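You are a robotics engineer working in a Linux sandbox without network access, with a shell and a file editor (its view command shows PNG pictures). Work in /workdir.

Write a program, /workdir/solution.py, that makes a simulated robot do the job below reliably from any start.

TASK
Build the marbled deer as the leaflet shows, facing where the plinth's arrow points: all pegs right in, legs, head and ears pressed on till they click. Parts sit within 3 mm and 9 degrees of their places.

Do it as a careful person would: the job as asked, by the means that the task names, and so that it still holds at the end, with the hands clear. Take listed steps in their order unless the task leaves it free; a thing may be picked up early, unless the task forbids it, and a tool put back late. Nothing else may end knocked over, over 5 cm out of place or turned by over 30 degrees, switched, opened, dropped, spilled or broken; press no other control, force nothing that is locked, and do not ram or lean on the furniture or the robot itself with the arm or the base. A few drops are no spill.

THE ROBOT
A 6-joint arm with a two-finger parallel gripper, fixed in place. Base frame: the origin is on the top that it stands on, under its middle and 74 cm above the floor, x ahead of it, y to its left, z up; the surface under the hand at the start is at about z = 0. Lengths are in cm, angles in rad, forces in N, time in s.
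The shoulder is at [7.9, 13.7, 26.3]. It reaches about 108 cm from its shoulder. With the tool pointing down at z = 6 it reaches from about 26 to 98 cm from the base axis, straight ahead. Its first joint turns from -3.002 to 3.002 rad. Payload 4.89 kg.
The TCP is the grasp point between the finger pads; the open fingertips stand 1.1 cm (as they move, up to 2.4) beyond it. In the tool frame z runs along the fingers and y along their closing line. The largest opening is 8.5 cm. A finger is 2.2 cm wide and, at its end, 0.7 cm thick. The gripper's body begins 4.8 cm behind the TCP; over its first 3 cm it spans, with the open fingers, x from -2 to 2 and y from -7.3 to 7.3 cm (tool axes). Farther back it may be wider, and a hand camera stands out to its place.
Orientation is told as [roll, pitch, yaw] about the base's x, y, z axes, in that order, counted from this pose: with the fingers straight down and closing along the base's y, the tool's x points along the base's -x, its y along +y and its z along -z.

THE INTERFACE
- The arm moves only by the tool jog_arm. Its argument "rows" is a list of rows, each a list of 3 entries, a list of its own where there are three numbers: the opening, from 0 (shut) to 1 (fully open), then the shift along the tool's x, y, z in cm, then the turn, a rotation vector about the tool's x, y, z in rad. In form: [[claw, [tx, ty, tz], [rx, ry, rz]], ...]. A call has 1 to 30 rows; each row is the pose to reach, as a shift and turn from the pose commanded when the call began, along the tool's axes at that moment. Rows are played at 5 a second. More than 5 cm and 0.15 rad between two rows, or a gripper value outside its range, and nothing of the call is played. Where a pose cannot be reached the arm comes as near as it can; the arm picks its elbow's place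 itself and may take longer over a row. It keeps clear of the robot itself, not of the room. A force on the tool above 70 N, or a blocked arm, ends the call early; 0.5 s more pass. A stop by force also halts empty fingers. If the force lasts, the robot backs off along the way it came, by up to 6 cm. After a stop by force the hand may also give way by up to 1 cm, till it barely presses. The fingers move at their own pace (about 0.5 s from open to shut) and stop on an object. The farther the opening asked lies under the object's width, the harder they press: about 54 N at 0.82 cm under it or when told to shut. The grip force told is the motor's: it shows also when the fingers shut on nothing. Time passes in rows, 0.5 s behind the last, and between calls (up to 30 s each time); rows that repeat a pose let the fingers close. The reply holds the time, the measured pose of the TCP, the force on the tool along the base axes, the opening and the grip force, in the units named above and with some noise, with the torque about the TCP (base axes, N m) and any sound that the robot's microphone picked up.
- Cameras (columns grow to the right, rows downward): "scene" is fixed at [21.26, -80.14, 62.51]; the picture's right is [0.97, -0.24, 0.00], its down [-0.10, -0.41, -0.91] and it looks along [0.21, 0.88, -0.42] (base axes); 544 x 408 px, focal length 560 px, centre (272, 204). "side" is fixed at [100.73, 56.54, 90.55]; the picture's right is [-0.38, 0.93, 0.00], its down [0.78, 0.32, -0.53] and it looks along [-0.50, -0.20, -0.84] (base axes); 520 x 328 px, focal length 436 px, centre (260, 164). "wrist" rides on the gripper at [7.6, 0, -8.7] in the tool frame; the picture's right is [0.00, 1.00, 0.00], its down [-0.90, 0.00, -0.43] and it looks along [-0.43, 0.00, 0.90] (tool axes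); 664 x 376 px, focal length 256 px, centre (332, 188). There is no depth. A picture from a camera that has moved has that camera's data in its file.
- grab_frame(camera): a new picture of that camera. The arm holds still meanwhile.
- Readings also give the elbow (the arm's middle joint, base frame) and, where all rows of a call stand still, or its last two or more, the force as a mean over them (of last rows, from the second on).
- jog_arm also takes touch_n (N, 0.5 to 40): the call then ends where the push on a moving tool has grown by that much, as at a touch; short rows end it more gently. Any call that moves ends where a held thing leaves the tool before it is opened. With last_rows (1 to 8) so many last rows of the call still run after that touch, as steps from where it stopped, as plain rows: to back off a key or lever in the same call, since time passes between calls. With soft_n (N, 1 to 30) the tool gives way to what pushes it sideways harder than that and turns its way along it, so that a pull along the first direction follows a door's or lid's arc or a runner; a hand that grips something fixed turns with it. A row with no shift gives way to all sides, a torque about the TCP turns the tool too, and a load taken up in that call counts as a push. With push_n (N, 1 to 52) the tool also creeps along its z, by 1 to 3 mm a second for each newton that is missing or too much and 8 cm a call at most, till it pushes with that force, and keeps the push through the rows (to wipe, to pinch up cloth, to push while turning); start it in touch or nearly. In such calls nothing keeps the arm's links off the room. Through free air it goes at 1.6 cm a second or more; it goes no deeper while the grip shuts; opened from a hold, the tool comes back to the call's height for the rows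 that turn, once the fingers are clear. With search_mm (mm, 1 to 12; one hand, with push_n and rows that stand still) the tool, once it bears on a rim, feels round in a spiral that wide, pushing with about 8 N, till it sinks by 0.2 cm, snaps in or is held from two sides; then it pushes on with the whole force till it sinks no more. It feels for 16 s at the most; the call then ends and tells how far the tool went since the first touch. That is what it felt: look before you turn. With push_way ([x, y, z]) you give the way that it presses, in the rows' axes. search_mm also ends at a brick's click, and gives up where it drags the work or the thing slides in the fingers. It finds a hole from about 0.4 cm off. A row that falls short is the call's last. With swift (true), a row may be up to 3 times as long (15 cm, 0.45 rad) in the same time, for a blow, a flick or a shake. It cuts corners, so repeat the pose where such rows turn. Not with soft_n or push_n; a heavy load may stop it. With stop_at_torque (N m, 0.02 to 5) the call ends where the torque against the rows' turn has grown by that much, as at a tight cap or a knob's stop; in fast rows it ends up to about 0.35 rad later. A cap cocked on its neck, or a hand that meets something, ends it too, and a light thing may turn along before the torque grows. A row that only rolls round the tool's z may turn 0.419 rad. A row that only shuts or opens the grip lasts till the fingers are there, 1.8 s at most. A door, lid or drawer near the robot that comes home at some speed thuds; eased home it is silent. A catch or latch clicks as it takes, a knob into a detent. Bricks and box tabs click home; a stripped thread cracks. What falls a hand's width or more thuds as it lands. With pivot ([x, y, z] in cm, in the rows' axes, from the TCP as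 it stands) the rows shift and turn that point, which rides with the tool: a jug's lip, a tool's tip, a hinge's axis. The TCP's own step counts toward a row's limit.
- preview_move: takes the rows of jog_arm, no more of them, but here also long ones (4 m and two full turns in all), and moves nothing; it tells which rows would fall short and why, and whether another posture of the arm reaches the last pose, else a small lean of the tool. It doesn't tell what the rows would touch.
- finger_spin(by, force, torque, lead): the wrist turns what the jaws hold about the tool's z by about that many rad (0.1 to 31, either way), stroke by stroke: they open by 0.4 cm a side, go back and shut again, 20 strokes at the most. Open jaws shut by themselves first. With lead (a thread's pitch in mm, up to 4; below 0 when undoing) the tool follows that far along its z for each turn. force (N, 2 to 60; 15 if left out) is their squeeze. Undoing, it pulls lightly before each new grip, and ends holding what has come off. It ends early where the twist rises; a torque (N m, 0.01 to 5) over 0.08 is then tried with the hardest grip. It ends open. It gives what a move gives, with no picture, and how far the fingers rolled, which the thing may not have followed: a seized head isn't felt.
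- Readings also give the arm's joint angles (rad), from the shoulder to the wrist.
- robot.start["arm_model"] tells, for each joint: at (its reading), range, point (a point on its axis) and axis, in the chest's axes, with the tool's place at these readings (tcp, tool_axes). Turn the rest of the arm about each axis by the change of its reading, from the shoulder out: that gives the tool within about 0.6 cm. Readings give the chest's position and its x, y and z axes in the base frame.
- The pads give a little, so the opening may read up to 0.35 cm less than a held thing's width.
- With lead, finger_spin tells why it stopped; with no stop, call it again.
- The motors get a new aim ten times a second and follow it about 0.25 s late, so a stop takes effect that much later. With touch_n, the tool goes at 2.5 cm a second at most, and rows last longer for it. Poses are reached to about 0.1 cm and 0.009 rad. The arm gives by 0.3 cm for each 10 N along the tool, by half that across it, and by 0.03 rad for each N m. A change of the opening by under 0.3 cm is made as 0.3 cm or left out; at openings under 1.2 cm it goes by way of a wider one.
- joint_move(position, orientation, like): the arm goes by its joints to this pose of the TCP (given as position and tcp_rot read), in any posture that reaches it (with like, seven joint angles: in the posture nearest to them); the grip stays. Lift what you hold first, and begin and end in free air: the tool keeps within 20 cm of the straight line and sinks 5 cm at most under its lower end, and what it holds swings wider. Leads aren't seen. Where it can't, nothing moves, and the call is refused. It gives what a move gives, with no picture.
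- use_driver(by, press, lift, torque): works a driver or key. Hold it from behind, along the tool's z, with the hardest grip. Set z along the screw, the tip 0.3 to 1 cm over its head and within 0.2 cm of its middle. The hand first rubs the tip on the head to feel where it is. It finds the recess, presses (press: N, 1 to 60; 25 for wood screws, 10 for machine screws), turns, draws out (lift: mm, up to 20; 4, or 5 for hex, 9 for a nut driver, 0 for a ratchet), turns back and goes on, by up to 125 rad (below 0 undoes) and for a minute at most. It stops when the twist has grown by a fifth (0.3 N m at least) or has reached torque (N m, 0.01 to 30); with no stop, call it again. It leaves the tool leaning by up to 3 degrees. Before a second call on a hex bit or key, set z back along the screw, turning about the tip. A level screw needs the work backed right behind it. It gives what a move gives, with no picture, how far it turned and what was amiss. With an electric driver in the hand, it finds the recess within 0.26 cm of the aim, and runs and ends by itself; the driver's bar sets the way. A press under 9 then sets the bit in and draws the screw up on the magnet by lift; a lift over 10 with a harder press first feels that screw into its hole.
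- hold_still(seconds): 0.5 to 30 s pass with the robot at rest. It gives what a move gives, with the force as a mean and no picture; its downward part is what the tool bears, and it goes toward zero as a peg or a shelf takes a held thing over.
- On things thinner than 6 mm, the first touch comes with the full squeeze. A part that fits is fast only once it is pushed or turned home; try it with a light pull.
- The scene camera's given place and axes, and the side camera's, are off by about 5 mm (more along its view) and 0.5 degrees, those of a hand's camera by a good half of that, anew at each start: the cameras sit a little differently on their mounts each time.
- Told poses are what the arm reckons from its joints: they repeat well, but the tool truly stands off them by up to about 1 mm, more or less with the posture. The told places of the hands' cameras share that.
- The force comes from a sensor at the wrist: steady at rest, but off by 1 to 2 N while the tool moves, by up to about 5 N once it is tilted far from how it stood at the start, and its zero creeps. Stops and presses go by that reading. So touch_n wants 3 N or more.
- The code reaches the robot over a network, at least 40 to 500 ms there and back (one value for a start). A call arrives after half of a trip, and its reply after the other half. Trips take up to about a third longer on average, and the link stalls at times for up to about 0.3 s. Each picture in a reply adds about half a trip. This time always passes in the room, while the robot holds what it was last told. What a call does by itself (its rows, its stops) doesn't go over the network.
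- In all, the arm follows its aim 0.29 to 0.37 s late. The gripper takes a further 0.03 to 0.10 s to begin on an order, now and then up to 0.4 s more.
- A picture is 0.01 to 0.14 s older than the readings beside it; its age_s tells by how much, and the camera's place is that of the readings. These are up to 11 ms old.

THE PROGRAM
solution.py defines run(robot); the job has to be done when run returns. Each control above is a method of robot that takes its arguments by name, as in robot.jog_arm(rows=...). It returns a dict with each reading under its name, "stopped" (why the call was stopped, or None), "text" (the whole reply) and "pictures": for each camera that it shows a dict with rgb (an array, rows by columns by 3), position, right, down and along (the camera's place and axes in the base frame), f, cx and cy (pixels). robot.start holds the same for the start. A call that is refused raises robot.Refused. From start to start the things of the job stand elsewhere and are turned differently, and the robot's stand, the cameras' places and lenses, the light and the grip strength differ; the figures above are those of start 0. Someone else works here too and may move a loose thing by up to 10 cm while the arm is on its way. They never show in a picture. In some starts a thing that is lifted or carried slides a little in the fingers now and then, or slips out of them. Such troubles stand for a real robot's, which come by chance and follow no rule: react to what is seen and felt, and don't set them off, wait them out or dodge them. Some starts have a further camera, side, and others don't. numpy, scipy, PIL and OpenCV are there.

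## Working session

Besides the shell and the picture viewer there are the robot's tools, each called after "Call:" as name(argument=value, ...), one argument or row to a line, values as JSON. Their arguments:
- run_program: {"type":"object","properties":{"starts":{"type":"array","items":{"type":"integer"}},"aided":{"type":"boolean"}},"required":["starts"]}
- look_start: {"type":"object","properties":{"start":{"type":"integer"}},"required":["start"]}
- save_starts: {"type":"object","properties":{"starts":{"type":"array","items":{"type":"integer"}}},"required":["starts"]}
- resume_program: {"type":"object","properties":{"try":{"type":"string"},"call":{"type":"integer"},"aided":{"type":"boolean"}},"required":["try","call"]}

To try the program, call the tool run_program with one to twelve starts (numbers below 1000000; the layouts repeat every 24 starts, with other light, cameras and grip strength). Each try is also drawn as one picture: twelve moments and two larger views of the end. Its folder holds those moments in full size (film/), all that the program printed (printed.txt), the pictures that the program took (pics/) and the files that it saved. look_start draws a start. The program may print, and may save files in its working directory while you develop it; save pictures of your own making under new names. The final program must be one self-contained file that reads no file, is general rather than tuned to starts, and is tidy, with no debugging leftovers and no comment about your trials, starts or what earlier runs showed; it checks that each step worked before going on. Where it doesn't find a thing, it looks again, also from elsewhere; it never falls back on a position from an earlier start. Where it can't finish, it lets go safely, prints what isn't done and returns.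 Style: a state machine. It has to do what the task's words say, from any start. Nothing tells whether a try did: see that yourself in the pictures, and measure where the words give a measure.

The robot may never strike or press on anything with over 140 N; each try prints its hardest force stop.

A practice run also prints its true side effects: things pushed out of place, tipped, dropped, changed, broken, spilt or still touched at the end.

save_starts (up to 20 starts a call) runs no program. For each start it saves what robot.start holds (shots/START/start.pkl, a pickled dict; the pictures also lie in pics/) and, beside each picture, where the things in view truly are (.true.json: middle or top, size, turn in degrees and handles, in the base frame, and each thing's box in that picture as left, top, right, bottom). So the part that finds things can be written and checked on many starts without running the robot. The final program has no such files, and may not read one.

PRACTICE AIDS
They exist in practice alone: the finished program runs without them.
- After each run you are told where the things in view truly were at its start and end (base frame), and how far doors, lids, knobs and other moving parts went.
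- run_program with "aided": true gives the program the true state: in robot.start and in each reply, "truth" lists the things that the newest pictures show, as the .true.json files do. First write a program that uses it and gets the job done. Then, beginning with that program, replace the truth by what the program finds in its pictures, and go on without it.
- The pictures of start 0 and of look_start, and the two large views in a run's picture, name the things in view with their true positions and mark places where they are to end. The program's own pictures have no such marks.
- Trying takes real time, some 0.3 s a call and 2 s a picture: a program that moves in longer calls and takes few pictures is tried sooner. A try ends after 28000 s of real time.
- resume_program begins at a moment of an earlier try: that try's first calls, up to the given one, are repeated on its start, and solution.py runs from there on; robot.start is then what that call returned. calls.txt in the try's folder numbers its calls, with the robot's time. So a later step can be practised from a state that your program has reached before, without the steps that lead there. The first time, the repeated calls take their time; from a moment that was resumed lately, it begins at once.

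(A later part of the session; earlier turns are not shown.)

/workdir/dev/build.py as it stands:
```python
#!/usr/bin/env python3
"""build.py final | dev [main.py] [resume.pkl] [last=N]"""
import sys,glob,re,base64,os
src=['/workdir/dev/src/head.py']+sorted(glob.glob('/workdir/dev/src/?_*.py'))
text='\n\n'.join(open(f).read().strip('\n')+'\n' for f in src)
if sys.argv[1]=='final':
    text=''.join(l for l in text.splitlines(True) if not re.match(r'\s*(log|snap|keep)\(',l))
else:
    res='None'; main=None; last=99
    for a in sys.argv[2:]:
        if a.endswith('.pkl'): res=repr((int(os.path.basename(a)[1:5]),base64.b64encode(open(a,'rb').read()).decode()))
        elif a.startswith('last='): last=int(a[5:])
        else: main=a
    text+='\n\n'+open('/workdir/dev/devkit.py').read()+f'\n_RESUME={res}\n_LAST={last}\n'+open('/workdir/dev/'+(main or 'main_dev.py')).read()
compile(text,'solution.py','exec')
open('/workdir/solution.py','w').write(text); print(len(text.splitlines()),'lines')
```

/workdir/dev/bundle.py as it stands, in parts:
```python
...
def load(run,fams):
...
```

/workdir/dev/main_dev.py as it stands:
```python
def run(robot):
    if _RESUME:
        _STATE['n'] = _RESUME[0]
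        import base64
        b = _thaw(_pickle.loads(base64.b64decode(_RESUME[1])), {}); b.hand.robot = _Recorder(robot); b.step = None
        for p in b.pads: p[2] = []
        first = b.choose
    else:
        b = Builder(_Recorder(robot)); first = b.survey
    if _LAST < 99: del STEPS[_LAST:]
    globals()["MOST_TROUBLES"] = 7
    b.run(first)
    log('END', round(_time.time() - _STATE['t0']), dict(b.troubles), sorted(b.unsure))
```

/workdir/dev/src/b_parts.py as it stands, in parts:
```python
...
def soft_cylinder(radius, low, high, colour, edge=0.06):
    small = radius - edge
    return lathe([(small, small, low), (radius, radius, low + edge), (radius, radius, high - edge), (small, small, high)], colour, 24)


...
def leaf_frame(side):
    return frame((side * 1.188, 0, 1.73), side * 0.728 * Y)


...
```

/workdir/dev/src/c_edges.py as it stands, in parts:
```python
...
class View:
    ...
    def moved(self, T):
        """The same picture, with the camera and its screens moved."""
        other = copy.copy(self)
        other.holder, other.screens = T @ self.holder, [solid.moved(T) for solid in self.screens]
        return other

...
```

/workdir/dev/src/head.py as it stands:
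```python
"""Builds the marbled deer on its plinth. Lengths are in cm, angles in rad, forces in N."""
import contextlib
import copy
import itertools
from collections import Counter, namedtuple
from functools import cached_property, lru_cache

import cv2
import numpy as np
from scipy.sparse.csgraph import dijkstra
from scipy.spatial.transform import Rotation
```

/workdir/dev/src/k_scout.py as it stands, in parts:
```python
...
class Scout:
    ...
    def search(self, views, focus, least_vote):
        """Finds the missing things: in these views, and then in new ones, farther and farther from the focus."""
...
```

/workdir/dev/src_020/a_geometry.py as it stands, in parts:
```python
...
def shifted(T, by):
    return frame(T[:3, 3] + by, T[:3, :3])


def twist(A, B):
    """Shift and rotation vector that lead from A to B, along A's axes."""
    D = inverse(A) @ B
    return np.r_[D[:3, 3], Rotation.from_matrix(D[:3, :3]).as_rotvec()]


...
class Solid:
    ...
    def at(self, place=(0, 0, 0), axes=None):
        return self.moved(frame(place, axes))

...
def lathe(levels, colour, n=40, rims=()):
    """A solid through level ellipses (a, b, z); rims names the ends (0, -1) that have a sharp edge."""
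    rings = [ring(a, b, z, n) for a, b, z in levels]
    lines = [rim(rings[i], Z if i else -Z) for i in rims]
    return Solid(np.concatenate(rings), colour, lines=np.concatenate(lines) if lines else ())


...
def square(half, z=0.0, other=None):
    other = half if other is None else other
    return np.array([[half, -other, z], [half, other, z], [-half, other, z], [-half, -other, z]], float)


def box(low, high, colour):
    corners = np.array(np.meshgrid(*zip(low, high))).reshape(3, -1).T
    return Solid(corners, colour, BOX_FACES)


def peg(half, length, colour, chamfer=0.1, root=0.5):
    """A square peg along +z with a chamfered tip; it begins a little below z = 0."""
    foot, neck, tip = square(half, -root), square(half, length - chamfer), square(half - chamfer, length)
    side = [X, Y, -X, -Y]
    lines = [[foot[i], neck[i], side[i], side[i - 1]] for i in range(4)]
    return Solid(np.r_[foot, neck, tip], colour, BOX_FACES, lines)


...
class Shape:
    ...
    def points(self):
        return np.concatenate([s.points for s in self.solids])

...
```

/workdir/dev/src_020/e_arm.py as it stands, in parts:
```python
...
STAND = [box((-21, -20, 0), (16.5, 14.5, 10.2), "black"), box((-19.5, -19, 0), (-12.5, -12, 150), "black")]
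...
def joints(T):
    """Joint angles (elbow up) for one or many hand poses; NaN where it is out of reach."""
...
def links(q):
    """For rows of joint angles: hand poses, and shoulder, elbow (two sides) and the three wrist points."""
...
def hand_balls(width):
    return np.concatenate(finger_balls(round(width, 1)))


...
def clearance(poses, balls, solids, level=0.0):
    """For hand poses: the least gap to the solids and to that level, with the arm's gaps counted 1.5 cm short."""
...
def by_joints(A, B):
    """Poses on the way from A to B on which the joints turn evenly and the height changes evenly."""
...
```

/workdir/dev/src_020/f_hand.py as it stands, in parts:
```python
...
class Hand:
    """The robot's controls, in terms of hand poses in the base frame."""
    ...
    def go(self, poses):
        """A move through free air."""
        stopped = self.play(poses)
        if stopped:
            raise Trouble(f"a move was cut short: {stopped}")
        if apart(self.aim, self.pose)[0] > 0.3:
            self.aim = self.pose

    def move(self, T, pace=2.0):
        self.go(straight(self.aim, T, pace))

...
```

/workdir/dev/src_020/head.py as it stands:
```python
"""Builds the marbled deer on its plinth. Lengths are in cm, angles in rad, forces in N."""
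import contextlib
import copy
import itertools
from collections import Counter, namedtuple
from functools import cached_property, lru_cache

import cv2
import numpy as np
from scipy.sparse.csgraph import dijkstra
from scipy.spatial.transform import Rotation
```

View /tmp/pic.png

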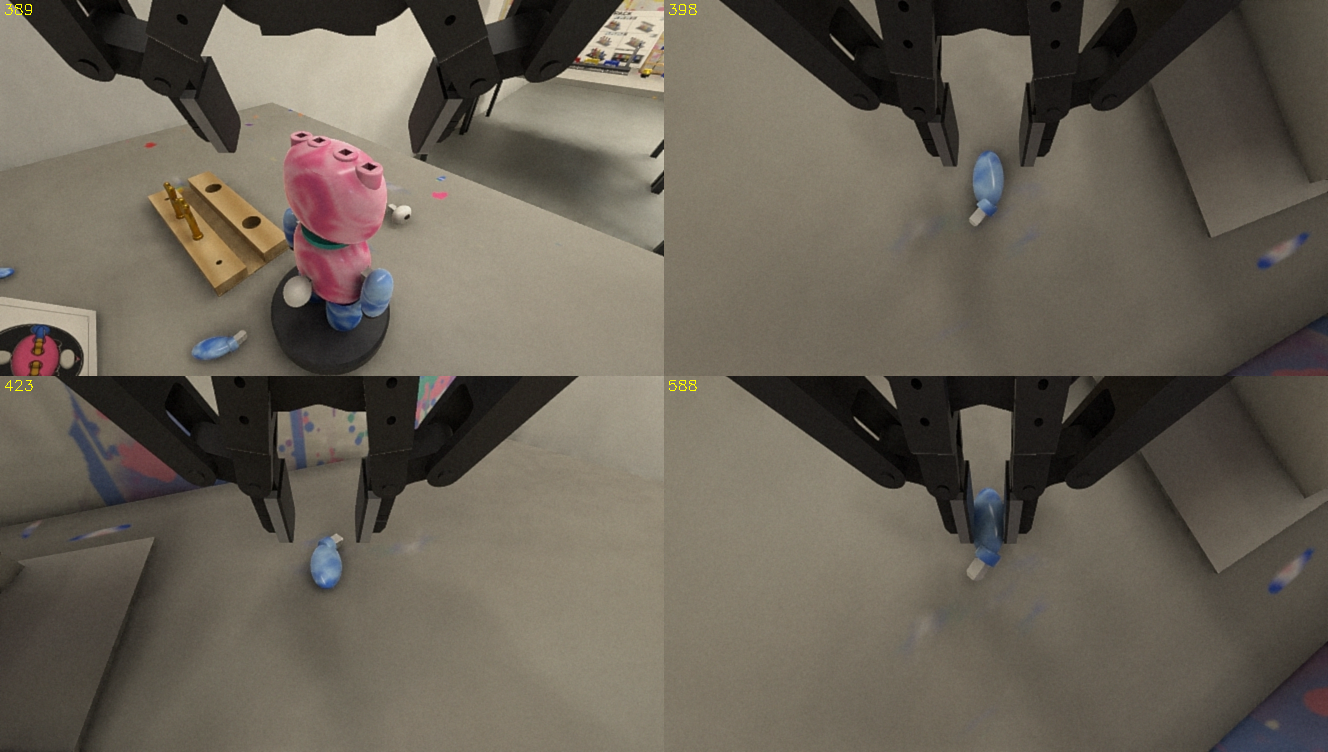

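```bash
cd /workdir/dev; cat > main_x.py <<'EOF'
def run(robot):
    hand = Hand(robot)
    hand.move(shifted(hand.aim, Z * 20))
    def preview(poses):
        rows = [[1.0, d[:3].tolist(), d[3:].tolist()] for d in (twist(hand.aim, T) for T in poses)]
        return robot.preview_move(rows=rows)
    out = []
    first = True
    for q1 in (-1.6, 1.9):
        q = np.array([q1, 0.3, 1.7, 2.0, 1.57, 0.0])
        hand.go(by_joints(hand.aim, links(np.array([[q1 / 2, 0.0, 1.5, 1.5, 1.57, 0]]))[0][0]))
        hand.go(by_joints(hand.aim, links(np.array([[q1, 0.0, 1.5, 1.5, 1.57, 0]]))[0][0]))
        for q2 in (-0.3, 0.0, 0.2, 0.4, 0.6, 0.8, 1.0):
            for q3 in (1.2,):
                qs = [[q1, q2 * k / 4, 1.5 + (q3 - 1.5) * k / 4, q2 * k / 4 + 1.5 + (q3 - 1.5) * k / 4, 1.57, 0] for k in range(1, 5)]
                qs += [[q1 + np.sign(q1) * 0.04 * k, q2, q3, q2 + q3, 1.57, 0] for k in range(1, 26)]
                r = preview(links(np.array(qs))[0])
                if first: print(r.keys()); first = False
                print(q1, q2, q3, r["text"][:330])
    import PIL.Image
    for c in hand.fixed_cameras: robot.grab_frame(camera=c)
EOF
python3 build.py dev main_x.py
```

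```text
2502 lines
```

Call:
run_program(
  starts=[77],
)

```text
start 77: the program crashed; ended at 20 s after 11 calls; force stops 1, the hardest at 110 N; side effects: none; picture: runs/022_start77/film.png
truly, at the start (base frame, cm): deer plinth middle [38.2, -49.1, 1.6], turned -40.0 degrees; deer body middle [26.9, -33.8, 4.6], turned -176.0 degrees; bell collar middle [0.8, -38.9, 0.6], turned -131.0 degrees; deer antler middle [59.9, -60.2, 4.3], turned -48.0 degrees; deer arm middle [48.9, -37.4, 2.7], turned -56.0 degrees; deer antler middle [63.0, -63.6, 4.3], turned 132.0 degrees; deer arm middle [31.1, -64.6, 2.7], turned -95.0 degrees; deer muzzle middle [35.9, -26.6, 1.3], turned -178.0 degrees; deer tail middle [55.1, -77.2, 1.0], turned 156.0 degrees; deer leg middle [20.1, -51.9, 1.6], turned 92.0 degrees; deer leg middle [11.6, -41.3, 1.6], turned 118.0 degrees; deer head middle [19.3, -21.2, 3.4], turned 115.0 degrees; deer ear middle [54.9, -43.3, 0.5], turned -39.0 degrees; deer ear middle [70.3, -66.7, 0.5], turned 170.0 degrees
truly, at the end (base frame, cm): deer plinth middle [38.2, -49.1, 1.6], turned -40.0 degrees; deer body middle [26.9, -33.8, 4.6], turned -176.0 degrees; bell collar middle [0.8, -38.9, 0.6], turned -131.0 degrees; deer antler middle [59.9, -60.2, 4.3], turned -48.0 degrees; deer arm middle [48.9, -37.4, 2.7], turned -56.0 degrees; deer antler middle [63.0, -63.6, 4.3], turned 132.0 degrees; deer arm middle [31.1, -64.6, 2.7], turned -95.0 degrees; deer muzzle middle [35.9, -26.6, 1.3], turned -178.0 degrees; deer tail middle [55.1, -77.2, 1.0], turned 156.0 degrees; deer leg middle [20.1, -51.9, 1.6], turned 92.0 degrees; deer leg middle [11.6, -41.3, 1.6], turned 118.0 degrees; deer head middle [19.3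, -21.2, 3.4], turned 115.0 degrees; deer ear middle [54.9, -43.3, 0.5], turned -39.0 degrees; deer ear middle [70.3, -66.7, 0.5], turned 170.0 degrees; leaflet middle [60.8, -25.9, 13.3], turned -53.0 degrees
t', 'pictures'])
-1.6 -0.3 1.2 would fall short: row 3, 4, 5, 6, 7, 8, 9, 10, 11, 12, 13, 14, 15, 16, 17, 18, 19, 20, 21, 22, 23, 24, 25, 26, 27, 28, 29 (row 3: the arm would meet the robot's body; short by 4.1 cm and 0.0 rad; no clear posture reaches the last pose from here; it does with the tool turned by [0.262, -0.454, 0.0] rad about the base axes)
-1.6 0.0 1.2 would fall short: row 13, 14, 15, 16, 17, 18, 19, 20, 21, 22, 23, 24, 25, 26, 27, 28, 29 (row 13: the arm would meet the robot's body; short by 2.2 cm and 0.052 rad; another posture of the arm reaches the last pose)
-1.6 0.2 1.2 would fall short: row 15, 16, 17, 18, 19, 20, 21, 22, 23, 24, 25, 26, 27, 28, 29 (row 15: the arm would meet the robot's body; short by 2.6 cm and 0.052 rad; no clear posture reaches the last pose from here; it does with the tool turned by [-0.227, -0.14, 0.0] rad about the base axes)
-1.6 0.4 1.2 would fall short: row 12, 13, 14, 15, 16, 17, 18, 19, 20, 21, 22, 23, 24, 25, 26, 27, 28, 29 (row 12: the arm would meet the robot's body; short by 1.0 cm and 0.017 rad; no clear posture reaches the last pose from here; it does with the tool turned by [-0.506, 0.122, 0.0] rad about the base axes)
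-1.6 0.6 1.2 would fall short: row 14, 15, 16, 17, 18, 19, 20, 21, 22, 23, 24, 25, 26, 27, 28, 29 (row 14: the arm would meet the robot's body; short by 2.1 cm and 0.035 rad; no clear posture reaches the last pose from here)
-1.6 0.8 1.2 would fall short: row 18, 19, 20, 21, 22, 23, 24, 25, 26, 27, 28, 29 (row 18: the arm would meet the robot's body; short by 3.2 cm and 0.035 rad; no clear posture reaches the last pose from here; it does with the tool turned by [0.262, -0.07, 0.0] rad about the base axes)
-1.6 1.0 1.2 every row is in reach
Traceback (most recent call last):
  File "solution.py", line 2492, in run
    hand.go(by_joints(hand.aim, links(np.array([[q1 / 2, 0.0, 1.5, 1.5, 1.57, 0]]))[0][0]))
    ~~~~~~~^^^^^^^^^^^^^^^^^^^^^^^^^^^^^^^^^^^^^^^^^^^^^^^^^^^^^^^^^^^^^^^^^^^^^^^^^^^^^^^^
  File "solution.py", line 943, in go
    raise Trouble(f"a move was cut short: {stopped}")
<run_path>.Trouble: a move was cut short: stopped in row 20: the force on the tool passed its limit at 110 N (the readings are from after the stop); the commanded pose is now the measured one
```

View /workdir/runs/022_start77/film.png

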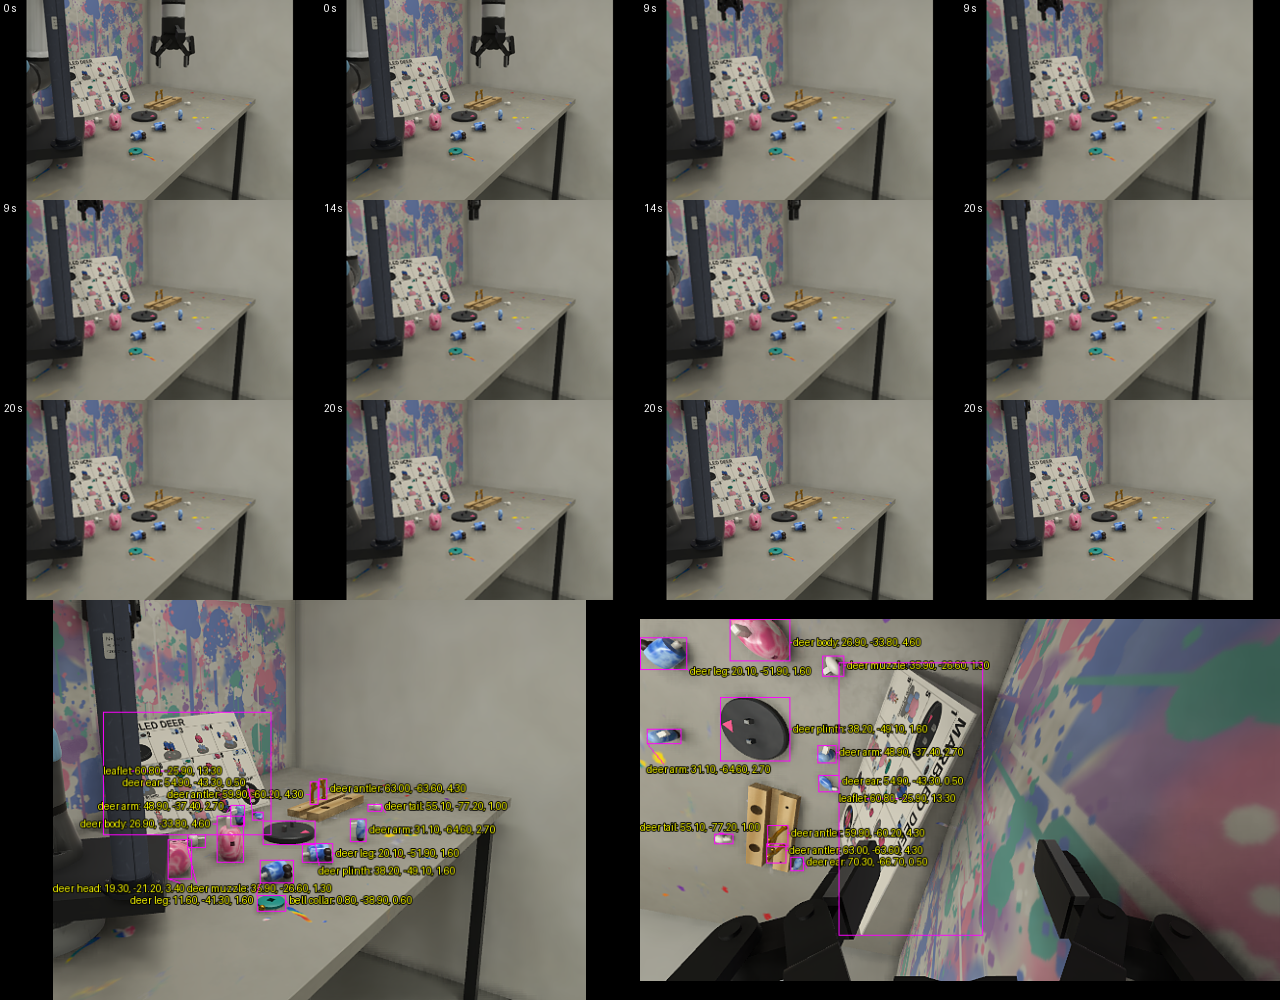

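```bash
cd /workdir/dev; cat > main_x.py <<'EOF'
def run(robot):
    import re
    hand = Hand(robot)
    q0 = joints(hand.aim)
    def preview(poses):
        rows = [[1.0, d[:3].tolist(), d[3:].tolist()] for d in (twist(hand.aim, T) for T in poses)]
        return robot.preview_move(rows=rows)
    out = []
    for sign in (-1, 1):
        for q2 in (-0.6, -0.4, -0.2, 0.0, 0.2, 0.4, 0.6, 0.8, 1.0):
            for q3 in (0.8, 1.2, 1.6, 2.0, 2.4):
                if q2 + q3 < 1.0 or q2 + q3 > 2.9: continue
                a = np.array([sign * 0.7, q2, q3, q2 + q3, 1.57, 0])
                qs = list(np.linspace(q0, a, 4)[1:]) + [a + sign * 0.07 * k * np.eye(6)[0] for k in range(1, 28)]
                try: t = preview(links(np.array(qs))[0])["text"]
                except robot.Refused as e: t = 'refused ' + str(e)
                m = re.search(r"\(row (\d+): (.*?); short by ([\d.]+) cm and ([\d.]+) rad", t)
                out.append((qs[int(m[1]) - 1], int(m[1]), m[2], float(m[3]), float(m[4])) if m else (qs[-1], 99, t[:60], 0, 0))
    _pickle.dump(out, open("limits.pkl", "wb"))
EOF
python3 build.py dev main_x.py
```

```text
2500 lines
```

Call:
run_program(
  starts=[77,73],
)

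```text
start 77: the program ran to its end; ended at 17 s after 70 calls; force stops 0; side effects: none; picture: runs/023_start77/film.png
truly, at the start (base frame, cm): deer plinth middle [38.2, -49.1, 1.6], turned -40.0 degrees; deer body middle [26.9, -33.8, 4.6], turned -176.0 degrees; bell collar middle [0.8, -38.9, 0.6], turned -131.0 degrees; deer antler middle [59.9, -60.2, 4.3], turned -48.0 degrees; deer arm middle [48.9, -37.4, 2.7], turned -56.0 degrees; deer antler middle [63.0, -63.6, 4.3], turned 132.0 degrees; deer arm middle [31.1, -64.6, 2.7], turned -95.0 degrees; deer muzzle middle [35.9, -26.6, 1.3], turned -178.0 degrees; deer tail middle [55.1, -77.2, 1.0], turned 156.0 degrees; deer leg middle [20.1, -51.9, 1.6], turned 92.0 degrees; deer leg middle [11.6, -41.3, 1.6], turned 118.0 degrees; deer head middle [19.3, -21.2, 3.4], turned 115.0 degrees; deer ear middle [54.9, -43.3, 0.5], turned -39.0 degrees; deer ear middle [70.3, -66.7, 0.5], turned 170.0 degrees
truly, at the end (base frame, cm): deer plinth middle [38.2, -49.1, 1.6], turned -40.0 degrees; deer body middle [26.9, -33.8, 4.6], turned -176.0 degrees; bell collar middle [0.8, -38.9, 0.6], turned -131.0 degrees; deer antler middle [59.9, -60.2, 4.3], turned -48.0 degrees; deer arm middle [48.9, -37.4, 2.7], turned -56.0 degrees; deer antler middle [63.0, -63.6, 4.3], turned 132.0 degrees; deer arm middle [31.1, -64.6, 2.7], turned -95.0 degrees; deer muzzle middle [35.9, -26.6, 1.3], turned -178.0 degrees; deer tail middle [55.1, -77.2, 1.0], turned 156.0 degrees; deer leg middle [20.1, -51.9, 1.6], turned 92.0 degrees; deer leg middle [11.6, -41.3, 1.6], turned 118.0 degrees; deer head middle [19.3, -21.2, 3.4], turned 115.0 degrees; deer ear middle [54.9, -43.3, 0.5],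 turned -39.0 degrees; deer ear middle [70.3, -66.7, 0.5], turned 170.0 degrees

start 73: the program ran to its end; ended at 28 s after 70 calls; force stops 0; side effects: none; picture: runs/023_start73/film.png
truly, at the start (base frame, cm): deer plinth middle [22.4, 62.4, 1.6], turned 90.0 degrees; deer body middle [19.4, 49.3, 4.6], turned 74.0 degrees; bell collar middle [28.0, 28.4, 0.6], turned -9.0 degrees; deer antler middle [15.9, 82.3, 4.3], turned 91.0 degrees; deer arm middle [41.5, 74.5, 2.7], turned -78.0 degrees; deer antler middle [15.8, 86.8, 4.3], turned -89.0 degrees; deer arm middle [33.0, 85.3, 2.7], turned -46.0 degrees; deer muzzle middle [40.7, 65.5, 1.3], turned -9.0 degrees; deer tail middle [8.7, 51.1, 1.0], turned -121.0 degrees; deer leg middle [34.6, 54.7, 1.6], turned -30.0 degrees; deer leg middle [34.2, 44.4, 1.6], turned -94.0 degrees; deer head middle [16.7, 29.3, 3.4], turned -168.0 degrees; deer ear middle [11.8, 67.3, 0.5], turned -86.0 degrees; deer ear middle [-4.8, 95.1, 0.5], turned 20.0 degrees; leaflet middle [-8.6, 60.5, 13.3], turned 82.0 degrees
truly, at the end (base frame, cm): deer plinth middle [22.4, 62.4, 1.6], turned 90.0 degrees; deer body middle [19.4, 49.3, 4.6], turned 74.0 degrees; bell collar middle [28.0, 28.4, 0.6], turned -9.0 degrees; deer antler middle [15.9, 82.3, 4.3], turned 91.0 degrees; deer arm middle [41.5, 74.5, 2.7], turned -78.0 degrees; deer antler middle [15.8, 86.8, 4.3], turned -89.0 degrees; deer arm middle [33.0, 85.3, 2.7], turned -46.0 degrees; deer muzzle middle [40.7, 65.5, 1.3], turned -9.0 degrees; deer tail middle [8.7, 51.1, 1.0], turned -121.0 degrees; deer leg middle [34.6, 54.7, 1.6], turned -30.0 degrees; deer leg middle [34.2, 44.4, 1.6], turned -94.0 degrees; deer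 head middle [16.7, 29.3, 3.4], turned -168.0 degrees; deer ear middle [11.8, 67.3, 0.5], turned -86.0 degrees; deer ear middle [-4.8, 95.1, 0.5], turned 20.0 degrees; leaflet middle [-8.6, 60.5, 13.3], turned 82.0 degrees
```

```bash
cd /workdir/dev; cat > /tmp/a.py <<'EOF'
exec(open('/workdir/dev/lib.py').read())
A,B=[pickle.load(open(f'/workdir/runs/023_start{s}/limits.pkl','rb')) for s in (77,73)]
for (q,n,why,cm,rad),b in zip(A,B):
    if n==99 and b[1]==99: continue
    q=q.copy(); q[0]-=np.sign(q[0])*rad; T,p=links(q[None])
    print(q[:3].round(2),n,b[1],why[-22:],cm,rad,'elbow',p[0,2].round(),'wrist',p[0,3].round(),clearance(T,hand_balls(8.5),[]).round(1))
EOF
python3 /tmp/a.py
```

```text
[-2.29 -0.6   1.6 ] 26 20  meet the robot's body 0.3 0.017 elbow [22. 18. 61.] wrist [ 0. -7. 83.] [3.]
[-2.01 -0.6   2.  ] 23 23  meet the robot's body 2.2 0.087 elbow [16. 22. 61.] wrist [ -0. -13.  68.] [2.1]
[-2.05 -0.6   2.4 ] 23 23  meet the robot's body 1.3 0.052 elbow [17. 21. 61.] wrist [ -1. -13.  52.] [1.9]
[-1.77 -0.4   1.6 ] 19 21  meet the robot's body 1.6 0.052 elbow [ 9. 16. 65.] wrist [  2. -20.  80.] [4.]
[-1.87 -0.4   2.  ] 20 20  meet the robot's body 0.5 0.017 elbow [11. 16. 65.] wrist [ -1. -22.  64.] [1.4]
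[-1.91 -0.4   2.4 ] 21 21  meet the robot's body 1.7 0.052 elbow [11. 16. 65.] wrist [ -0. -18.  49.] [1.9]
[-1.52 -0.2   1.2 ] 15 18  meet the robot's body 0.6 0.017 elbow [ 6.  8. 68.] wrist [  7. -25.  89.] [4.]
[-1.87 -0.2   1.6 ] 20 20  meet the robot's body 0.6 0.017 elbow [ 9.  8. 68.] wrist [ -3. -29.  75.] [2.1]
[-1.87 -0.2   2.  ] 20 20  meet the robot's body 0.9 0.017 elbow [ 9.  8. 68.] wrist [ -3. -28.  59.] [1.7]
[-1.86 -0.2   2.4 ] 20 20  meet the robot's body 1.0 0.035 elbow [ 8.  8. 68.] wrist [ -1. -22.  45.] [1.6]
[-1.91  0.    1.2 ] 21 22  meet the robot's body 2.1 0.052 elbow [ 6.  0. 69.] wrist [ -6. -34.  83.] [2.4]
[-2.   0.   1.6] 22 22  meet the robot's body 1.5 0.035 elbow [ 6.  0. 69.] wrist [-10. -36.  68.] [-0.5]
[-2.  0.  2.] 22 22  meet the robot's body 1.4 0.035 elbow [ 6.  0. 69.] wrist [ -9. -32.  52.] [0.5]
[-1.86  0.    2.4 ] 20 20  meet the robot's body 1.4 0.035 elbow [ 6.  0. 69.] wrist [ -1. -25.  40.] [0.7]
[-2.   0.2  0.8] 22 22  meet the robot's body 1.9 0.035 elbow [ 3. -8. 68.] wrist [-11. -38.  89.] [-0.2]
[-2.   0.2  1.2] 22 22  meet the robot's body 2.1 0.035 elbow [ 3. -8. 68.] wrist [-13. -43.  75.] [0.7]
[-2.   0.2  1.6] 22 22  meet the robot's body 2.0 0.035 elbow [ 3. -8. 68.] wrist [-13. -42.  59.] [0.8]
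[-2.   0.2  2. ] 22 22  meet the robot's body 1.8 0.035 elbow [ 3. -8. 68.] wrist [-11. -37.  45.] [0.1]
[-1.91  0.2   2.4 ] 21 21  meet the robot's body 2.3 0.052 elbow [ 3. -8. 68.] wrist [ -3. -27.  34.] [0.2]
[-1.91  0.4   0.8 ] 21 21  meet the robot's body 3.8 0.052 elbow [  1. -16.  65.] wrist [-12. -50.  80.] [2.1]
[-1.91  0.4   1.2 ] 21 21  meet the robot's body 3.7 0.052 elbow [  1. -16.  65.] wrist [-12. -53.  64.] [1.8]
[-1.91  0.4   1.6 ] 21 21  meet the robot's body 3.7 0.052 elbow [  1. -16.  65.] wrist [-11. -49.  49.] [2.2]
[-1.89  0.4   2.  ] 21 21  meet the robot's body 3.7 0.07 elbow [  1. -16.  65.] wrist [ -8. -41.  37.] [2.2]
[-1.91  0.4   2.4 ] 21 21  meet the robot's body 2.4 0.052 elbow [  1. -16.  65.] wrist [ -4. -28.  29.] [1.2]
[-1.98  0.6   0.8 ] 22 22  meet the robot's body 4.3 0.052 elbow [ -4. -22.  61.] wrist [-19. -58.  68.] [0.6]
[-1.98  0.6   1.2 ] 22 22  meet the robot's body 4.3 0.052 elbow [ -4. -22.  61.] wrist [-19. -57.  52.] [0.5]
[-1.98  0.6   1.6 ] 22 22  meet the robot's body 3.8 0.052 elbow [ -4. -22.  61.] wrist [-16. -51.  38.] [-0.3]
[-1.98  0.6   2.  ] 22 22  meet the robot's body 3.2 0.052 elbow [ -4. -22.  61.] wrist [-12. -41.  28.] [0.4]
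[-2.12  0.8   0.8 ] 24 24  meet the robot's body 4.8 0.052 elbow [-10. -26.  56.] wrist [-30. -59.  55.] [-0.5]
[-2.12  0.8   1.2 ] 24 24  meet the robot's body 4.1 0.052 elbow [-10. -26.  56.] wrist [-28. -56.  40.] [-0.5]
[-2.13  0.8   1.6 ] 24 24  meet the robot's body 2.2 0.035 elbow [-10. -26.  56.] wrist [-24. -48.  27.] [-0.7]
[-2.17  0.8   2.  ] 25 25  meet the robot's body 4.0 0.07 elbow [-11. -25.  56.] wrist [-19. -36.  19.] [-6.4]
[ 0.66 -0.6   1.6 ] 3 2  meet the robot's body 4.8 0.035 elbow [-13. -15.  61.] wrist [13.  6. 83.] [-7.9]
[ 0.66 -0.6   2.  ] 3 2  meet the robot's body 5.4 0.035 elbow [-13. -15.  61.] wrist [18.  9. 68.] [-7.9]
[ 0.66 -0.6   2.4 ] 3 2  meet the robot's body 5.5 0.035 elbow [-13. -15.  61.] wrist [17.  9. 52.] [-7.9]
[ 0.66 -0.4   1.6 ] 3 3  meet the robot's body 4.2 0.035 elbow [ -7. -10.  65.] wrist [22. 12. 80.] [-2.]
[ 0.66 -0.4   2.  ] 3 3  meet the robot's body 4.5 0.035 elbow [ -7. -10.  65.] wrist [24. 14. 64.] [-2.]
[ 0.66 -0.4   2.4 ] 3 3  meet the robot's body 4.2 0.035 elbow [ -7. -10.  65.] wrist [21. 12. 49.] [-2.]
[ 1.47 -0.2   1.2 ] 15 15  meet the robot's body 2.8 0.07 elbow [ 5. -8. 68.] wrist [ 8. 24. 89.] [-4.6]
[ 1.47 -0.2   1.6 ] 15 15  meet the robot's body 3.2 0.07 elbow [ 5. -8. 68.] wrist [ 9. 30. 75.] [-4.6]
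[ 1.47 -0.2   2.  ] 15 15  meet the robot's body 3.1 0.07 elbow [ 5. -8. 68.] wrist [ 9. 30. 59.] [-4.6]
[ 1.47 -0.2   2.4 ] 15 15  meet the robot's body 2.5 0.07 elbow [ 5. -8. 68.] wrist [ 8. 23. 45.] [-4.6]
[2.  0.  1.2] 22 22  meet the robot's body 1.4 0.035 elbow [ 6.  0. 69.] wrist [-9. 33. 83.] [-3.]
[2.  0.  1.6] 22 22  meet the robot's body 1.5 0.035 elbow [ 6.  0. 69.] wrist [-10.  36.  68.] [-3.]
[2. 0. 2.] 22 22  meet the robot's body 1.2 0.035 elbow [ 6.  0. 69.] wrist [-9. 32. 52.] [-3.]
[2.  0.  2.4] 22 22  meet the robot's body 1.0 0.035 elbow [ 6.  0. 69.] wrist [-5. 24. 40.] [-3.]
[2.17 0.2  0.8 ] 25 25  meet the robot's body 3.3 0.07 elbow [ 1.  7. 68.] wrist [-17.  34.  89.] [-2.3]
[2.19 0.2  1.2 ] 25 25  meet the robot's body 3.5 0.052 elbow [ 1.  7. 68.] wrist [-21.  38.  75.] [-2.5]
[2.19 0.2  1.6 ] 25 25  meet the robot's body 3.4 0.052 elbow [ 1.  7. 68.] wrist [-21.  38.  59.] [-2.5]
[2.19 0.2  2.  ] 25 25  meet the robot's body 3.0 0.052 elbow [ 1.  7. 68.] wrist [-17.  33.  45.] [-2.5]
[2.19 0.2  2.4 ] 25 25  meet the robot's body 2.4 0.052 elbow [ 1.  7. 68.] wrist [-11.  23.  34.] [-2.5]
[2.19 0.4  0.8 ] 25 25  meet the robot's body 3.1 0.052 elbow [-4. 13. 65.] wrist [-25.  43.  80.] [0.1]
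[2.19 0.4  1.2 ] 25 25  meet the robot's body 3.4 0.052 elbow [-4. 13. 65.] wrist [-26.  45.  64.] [0.1]
[2.19 0.4  1.6 ] 25 25  meet the robot's body 3.2 0.052 elbow [-4. 13. 65.] wrist [-24.  43.  49.] [0.1]
[2.19 0.4  2.  ] 25 25  meet the robot's body 2.7 0.052 elbow [-4. 13. 65.] wrist [-19.  35.  37.] [0.1]
[2.19 0.4  2.4 ] 25 25  meet the robot's body 2.1 0.052 elbow [-4. 13. 65.] wrist [-11.  24.  29.] [0.1]
[2.17 0.6  0.8 ] 25 25  meet the robot's body 4.5 0.07 elbow [-8. 20. 61.] wrist [-29.  52.  68.] [2.9]
[2.17 0.6  1.2 ] 25 25  meet the robot's body 4.5 0.07 elbow [-8. 20. 61.] wrist [-29.  51.  52.] [2.9]
[2.17 0.6  1.6 ] 25 25  meet the robot's body 4.1 0.07 elbow [-8. 20. 61.] wrist [-25.  46.  38.] [2.9]
[2.17 0.6  2.  ] 25 25  meet the robot's body 3.4 0.07 elbow [-8. 20. 61.] wrist [-19.  37.  28.] [2.5]
[2.17 0.8  0.8 ] 25 24  meet the robot's body 5.9 0.07 elbow [-11.  25.  56.] wrist [-33.  58.  55.] [4.]
[2.17 0.8  1.2 ] 25 24  meet the robot's body 5.6 0.07 elbow [-11.  25.  56.] wrist [-31.  55.  40.] [4.]
[2.17 0.8  1.6 ] 25 25  meet the robot's body 5.1 0.07 elbow [-11.  25.  56.] wrist [-26.  47.  27.] [1.7]
[2.17 0.8  2.  ] 25 25  meet the robot's body 4.1 0.07 elbow [-11.  25.  56.] wrist [-19.  36.  19.] [-6.4]
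[2.15 1.   0.8 ] 24 24  meet the robot's body 1.2 0.017 elbow [-14.  30.  49.] wrist [-35.  62.  40.] [4.]
[2.15 1.   1.2 ] 24 24  meet the robot's body 1.1 0.017 elbow [-14.  30.  49.] wrist [-31.  56.  26.] [0.9]
[2.15 1.   1.6 ] 24 24  meet the robot's body 1.0 0.017 elbow [-14.  30.  49.] wrist [-25.  47.  16.] [-9.7]
```

```bash
cd /workdir/dev; grep -n "SHAPES\[kind\]\|SHAPES\[part" src/g_grasps.py src/h_recognise.py | cut -c1-150; cat > /tmp/a.py <<'EOF'
exec(open('/workdir/dev/lib.py').read())
from scipy.spatial import ConvexHull
def rests(points,com):
    h=ConvexHull(points); out=[]
    for eq,s in zip(h.equations,h.simplices):
        n=eq[:3]; p=com-(com@n+eq[3])*n; A=points[s]
        w=np.linalg.lstsq(np.r_[A.T,[[1,1,1]]],np.r_[p,1],rcond=None)[0]
        if w.min()>-0.05: out.append((-n.round(2),round(-eq[3],2),round(-(com@n+eq[3]),3)))
    return out
for nl in (5,7,9):
  for collar in ('cyl','box','none'):
    a=np.linspace(-np.pi/2,np.pi/2,nl)
    leaf=lathe(np.c_[1.057*np.cos(a),.611*np.cos(a),2.003*np.sin(a)],'blue',8).moved(leaf_frame(1))
    c={'cyl':soft_cylinder(.664,0,.667,'blue').points,'box':np.r_[square(.55),square(.55,.667)],'none':np.zeros((0,3))}[collar]
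    pts=np.r_[leaf.points,peg(.358,1.14,'white',root=0).at(axes=X*np.pi).points,c]
    com=(leaf.middle*5.4+np.array([0,0,.33])*.9+np.array([0,0,-.57])*.58)/(5.4+.9+.58)
    print(nl,collar,[(r[0].tolist(),r[1]) for r in rests(pts,com) if r[0][1]>0.8])
A,B=[pickle.load(open(f'/workdir/runs/023_start{s}/limits.pkl','rb')) for s in (77,73)]
for hi in ((-9.9,-12),(-9.9,-11),(-10.3,-10.5)):
  STAND[1]=box((-19.5,-19.5,0),hi+(150,),'black'); o=[]
  for q,n,why,cm,rad in A:
    if n<99: q=q.copy(); q[0]-=np.sign(q[0])*rad; o.append(clearance(links(q[None])[0],hand_balls(8.5),[])[0].round(1))
  print(hi,np.array(o).tolist())
EOF
python3 /tmp/a.py; grep -h "inspect.*ear" ../runs/02*/log.txt | grep -o "\(left\|right\) ear [0-9.]* \[[^]]*\]" | sed 's/\[/ /;s/\]//' | awk '{s=($1=="left")?1:-1; printf "%.2f %.2f %.2f %.2f\n", s*$4,$5,$6,$7}' | sort -n | awk '$1>-0.1 || $2<0.9'
```

```text
src/g_grasps.py:42:    shape, found = SHAPES[kind], []
src/g_grasps.py:139:    return np.arccos(np.clip(hands[:, :3, 2] @ downs.T, -1, 1)), lowest - (SHAPES[kind].points @ downs.T).max(0)
src/h_recognise.py:28:    return T[2, 3] + (SHAPES[kind].points @ T[2, :3]).min()
src/h_recognise.py:33:    shape = SHAPES[kind]
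src/h_recognise.py:41:    shape = SHAPES[kind]
src/h_recognise.py:157:    agreed, area, shown = np.transpose([patch.agreement(SHAPES[kind], result.pose) for patch in patches])
src/h_recognise.py:163:    shape = SHAPES[kind]
src/h_recognise.py:200:    shape = SHAPES[kind]
src/h_recognise.py:221:    patches = best_patches(place, max(SHAPES[kind].radius for kind in kinds) + 2.0, views, screens, most_views)
5 cyl [([-0.21, 0.97, 0.11], np.float64(0.65)), ([0.14, 0.97, -0.19], np.float64(0.76))]
5 box [([0.0, 1.0, 0.04], np.float64(0.55)), ([-0.21, 0.97, 0.11], np.float64(0.65))]
5 none [([0.16, 0.99, -0.0], np.float64(0.41)), ([-0.0, 1.0, 0.09], np.float64(0.45)), ([0.24, 0.97, -0.08], np.float64(0.43)), ([-0.18, 0.97, 0.14], np.float64(0.56))]
7 cyl [([0.14, 0.97, -0.19], np.float64(0.76)), ([-0.21, 0.97, 0.11], np.float64(0.65))]
7 box [([0.0, 1.0, 0.04], np.float64(0.55)), ([-0.21, 0.97, 0.11], np.float64(0.65))]
7 none [([0.0, 1.0, 0.09], np.float64(0.45)), ([0.05, 1.0, 0.06], np.float64(0.44)), ([-0.18, 0.97, 0.14], np.float64(0.56)), ([0.23, 0.97, -0.1], np.float64(0.49))]
9 cyl [([0.14, 0.97, -0.19], np.float64(0.76)), ([-0.21, 0.97, 0.11], np.float64(0.65))]
9 box [([0.0, 1.0, 0.04], np.float64(0.55)), ([-0.21, 0.97, 0.11], np.float64(0.65))]
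9 none [([-0.02, 1.0, 0.1], np.float64(0.46)), ([-0.18, 0.97, 0.14], np.float64(0.56)), ([0.21, 0.97, -0.11], np.float64(0.53))]
(-9.9, -12) [1.4, -0.5, -0.7, 1.5, -1.2, -0.7, 4.0, 1.1, 1.2, -1.0, -0.2, -1.5, -2.1, -1.7, -2.1, -1.9, -1.8, -2.5, -0.3, -0.5, -0.8, -0.4, -0.4, -0.8, -1.1, -1.1, -1.1, -2.2, -1.0, -1.0, -1.2, -6.4, -10.3, -10.3, -10.3, -4.6, -4.6, -4.6, -4.6, -4.6, -4.6, -4.6, -3.0, -3.0, -3.0, -3.0, -2.3, -2.5, -2.5, -2.5, -2.5, 0.1, 0.1, 0.1, 0.1, 0.1, 2.9, 2.9, 2.9, 2.5, 4.0, 4.0, 1.7, -6.4, 4.0, 0.9, -9.7]
(-9.9, -11) [0.4, -0.5, -0.7, 1.5, -1.2, -0.7, 4.0, 1.1, 1.2, -1.0, -0.2, -1.5, -2.1, -1.7, -2.1, -1.9, -1.8, -2.5, -0.3, -0.5, -0.8, -0.4, -0.4, -0.8, -1.1, -1.1, -1.1, -2.2, -1.0, -1.0, -1.2, -6.4, -10.5, -10.5, -10.5, -4.6, -4.6, -4.6, -5.6, -5.6, -5.6, -5.6, -4.0, -4.0, -4.0, -4.0, -3.3, -3.5, -3.5, -3.5, -3.5, -0.9, -0.9, -0.9, -0.9, -0.9, 1.9, 1.9, 1.9, 1.9, 4.0, 4.0, 1.7, -6.4, 4.0, 0.9, -9.7]
(-10.3, -10.5) [0.8, -0.1, -0.3, 1.9, -0.8, -0.3, 4.0, 1.5, 1.2, -0.6, 0.2, -1.5, -1.7, -1.5, -2.1, -1.5, -1.4, -2.1, -0.3, -0.1, -0.4, -0.0, 0.0, -0.4, -0.7, -0.7, -0.8, -1.8, -1.0, -1.0, -1.2, -6.4, -10.1, -10.1, -10.1, -4.2, -4.2, -4.2, -6.1, -6.1, -6.1, -6.1, -4.5, -4.5, -4.5, -4.5, -3.8, -4.0, -4.0, -4.0, -4.0, -1.4, -1.4, -1.4, -1.4, -1.4, 1.4, 1.4, 1.4, 1.4, 3.5, 3.5, 1.7, -6.4, 4.0, 0.9, -9.7]
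-0.13 -0.99 0.03 0.51
-0.07 1.00 -0.01 0.60
-0.05 1.00 -0.04 0.53
0.06 1.00 0.01 0.44
0.11 0.98 -0.16 0.56
0.13 0.99 0.02 0.41
0.14 0.97 -0.18 0.58
0.14 0.99 -0.02 0.35
0.15 0.98 0.13 0.60
0.15 0.99 0.02 0.51
0.16 0.98 0.11 0.62
0.17 0.98 0.11 0.63
0.17 0.98 0.11 0.63
0.17 0.98 0.12 0.61
0.18 0.98 0.10 0.60
0.20 0.98 0.09 0.62
```

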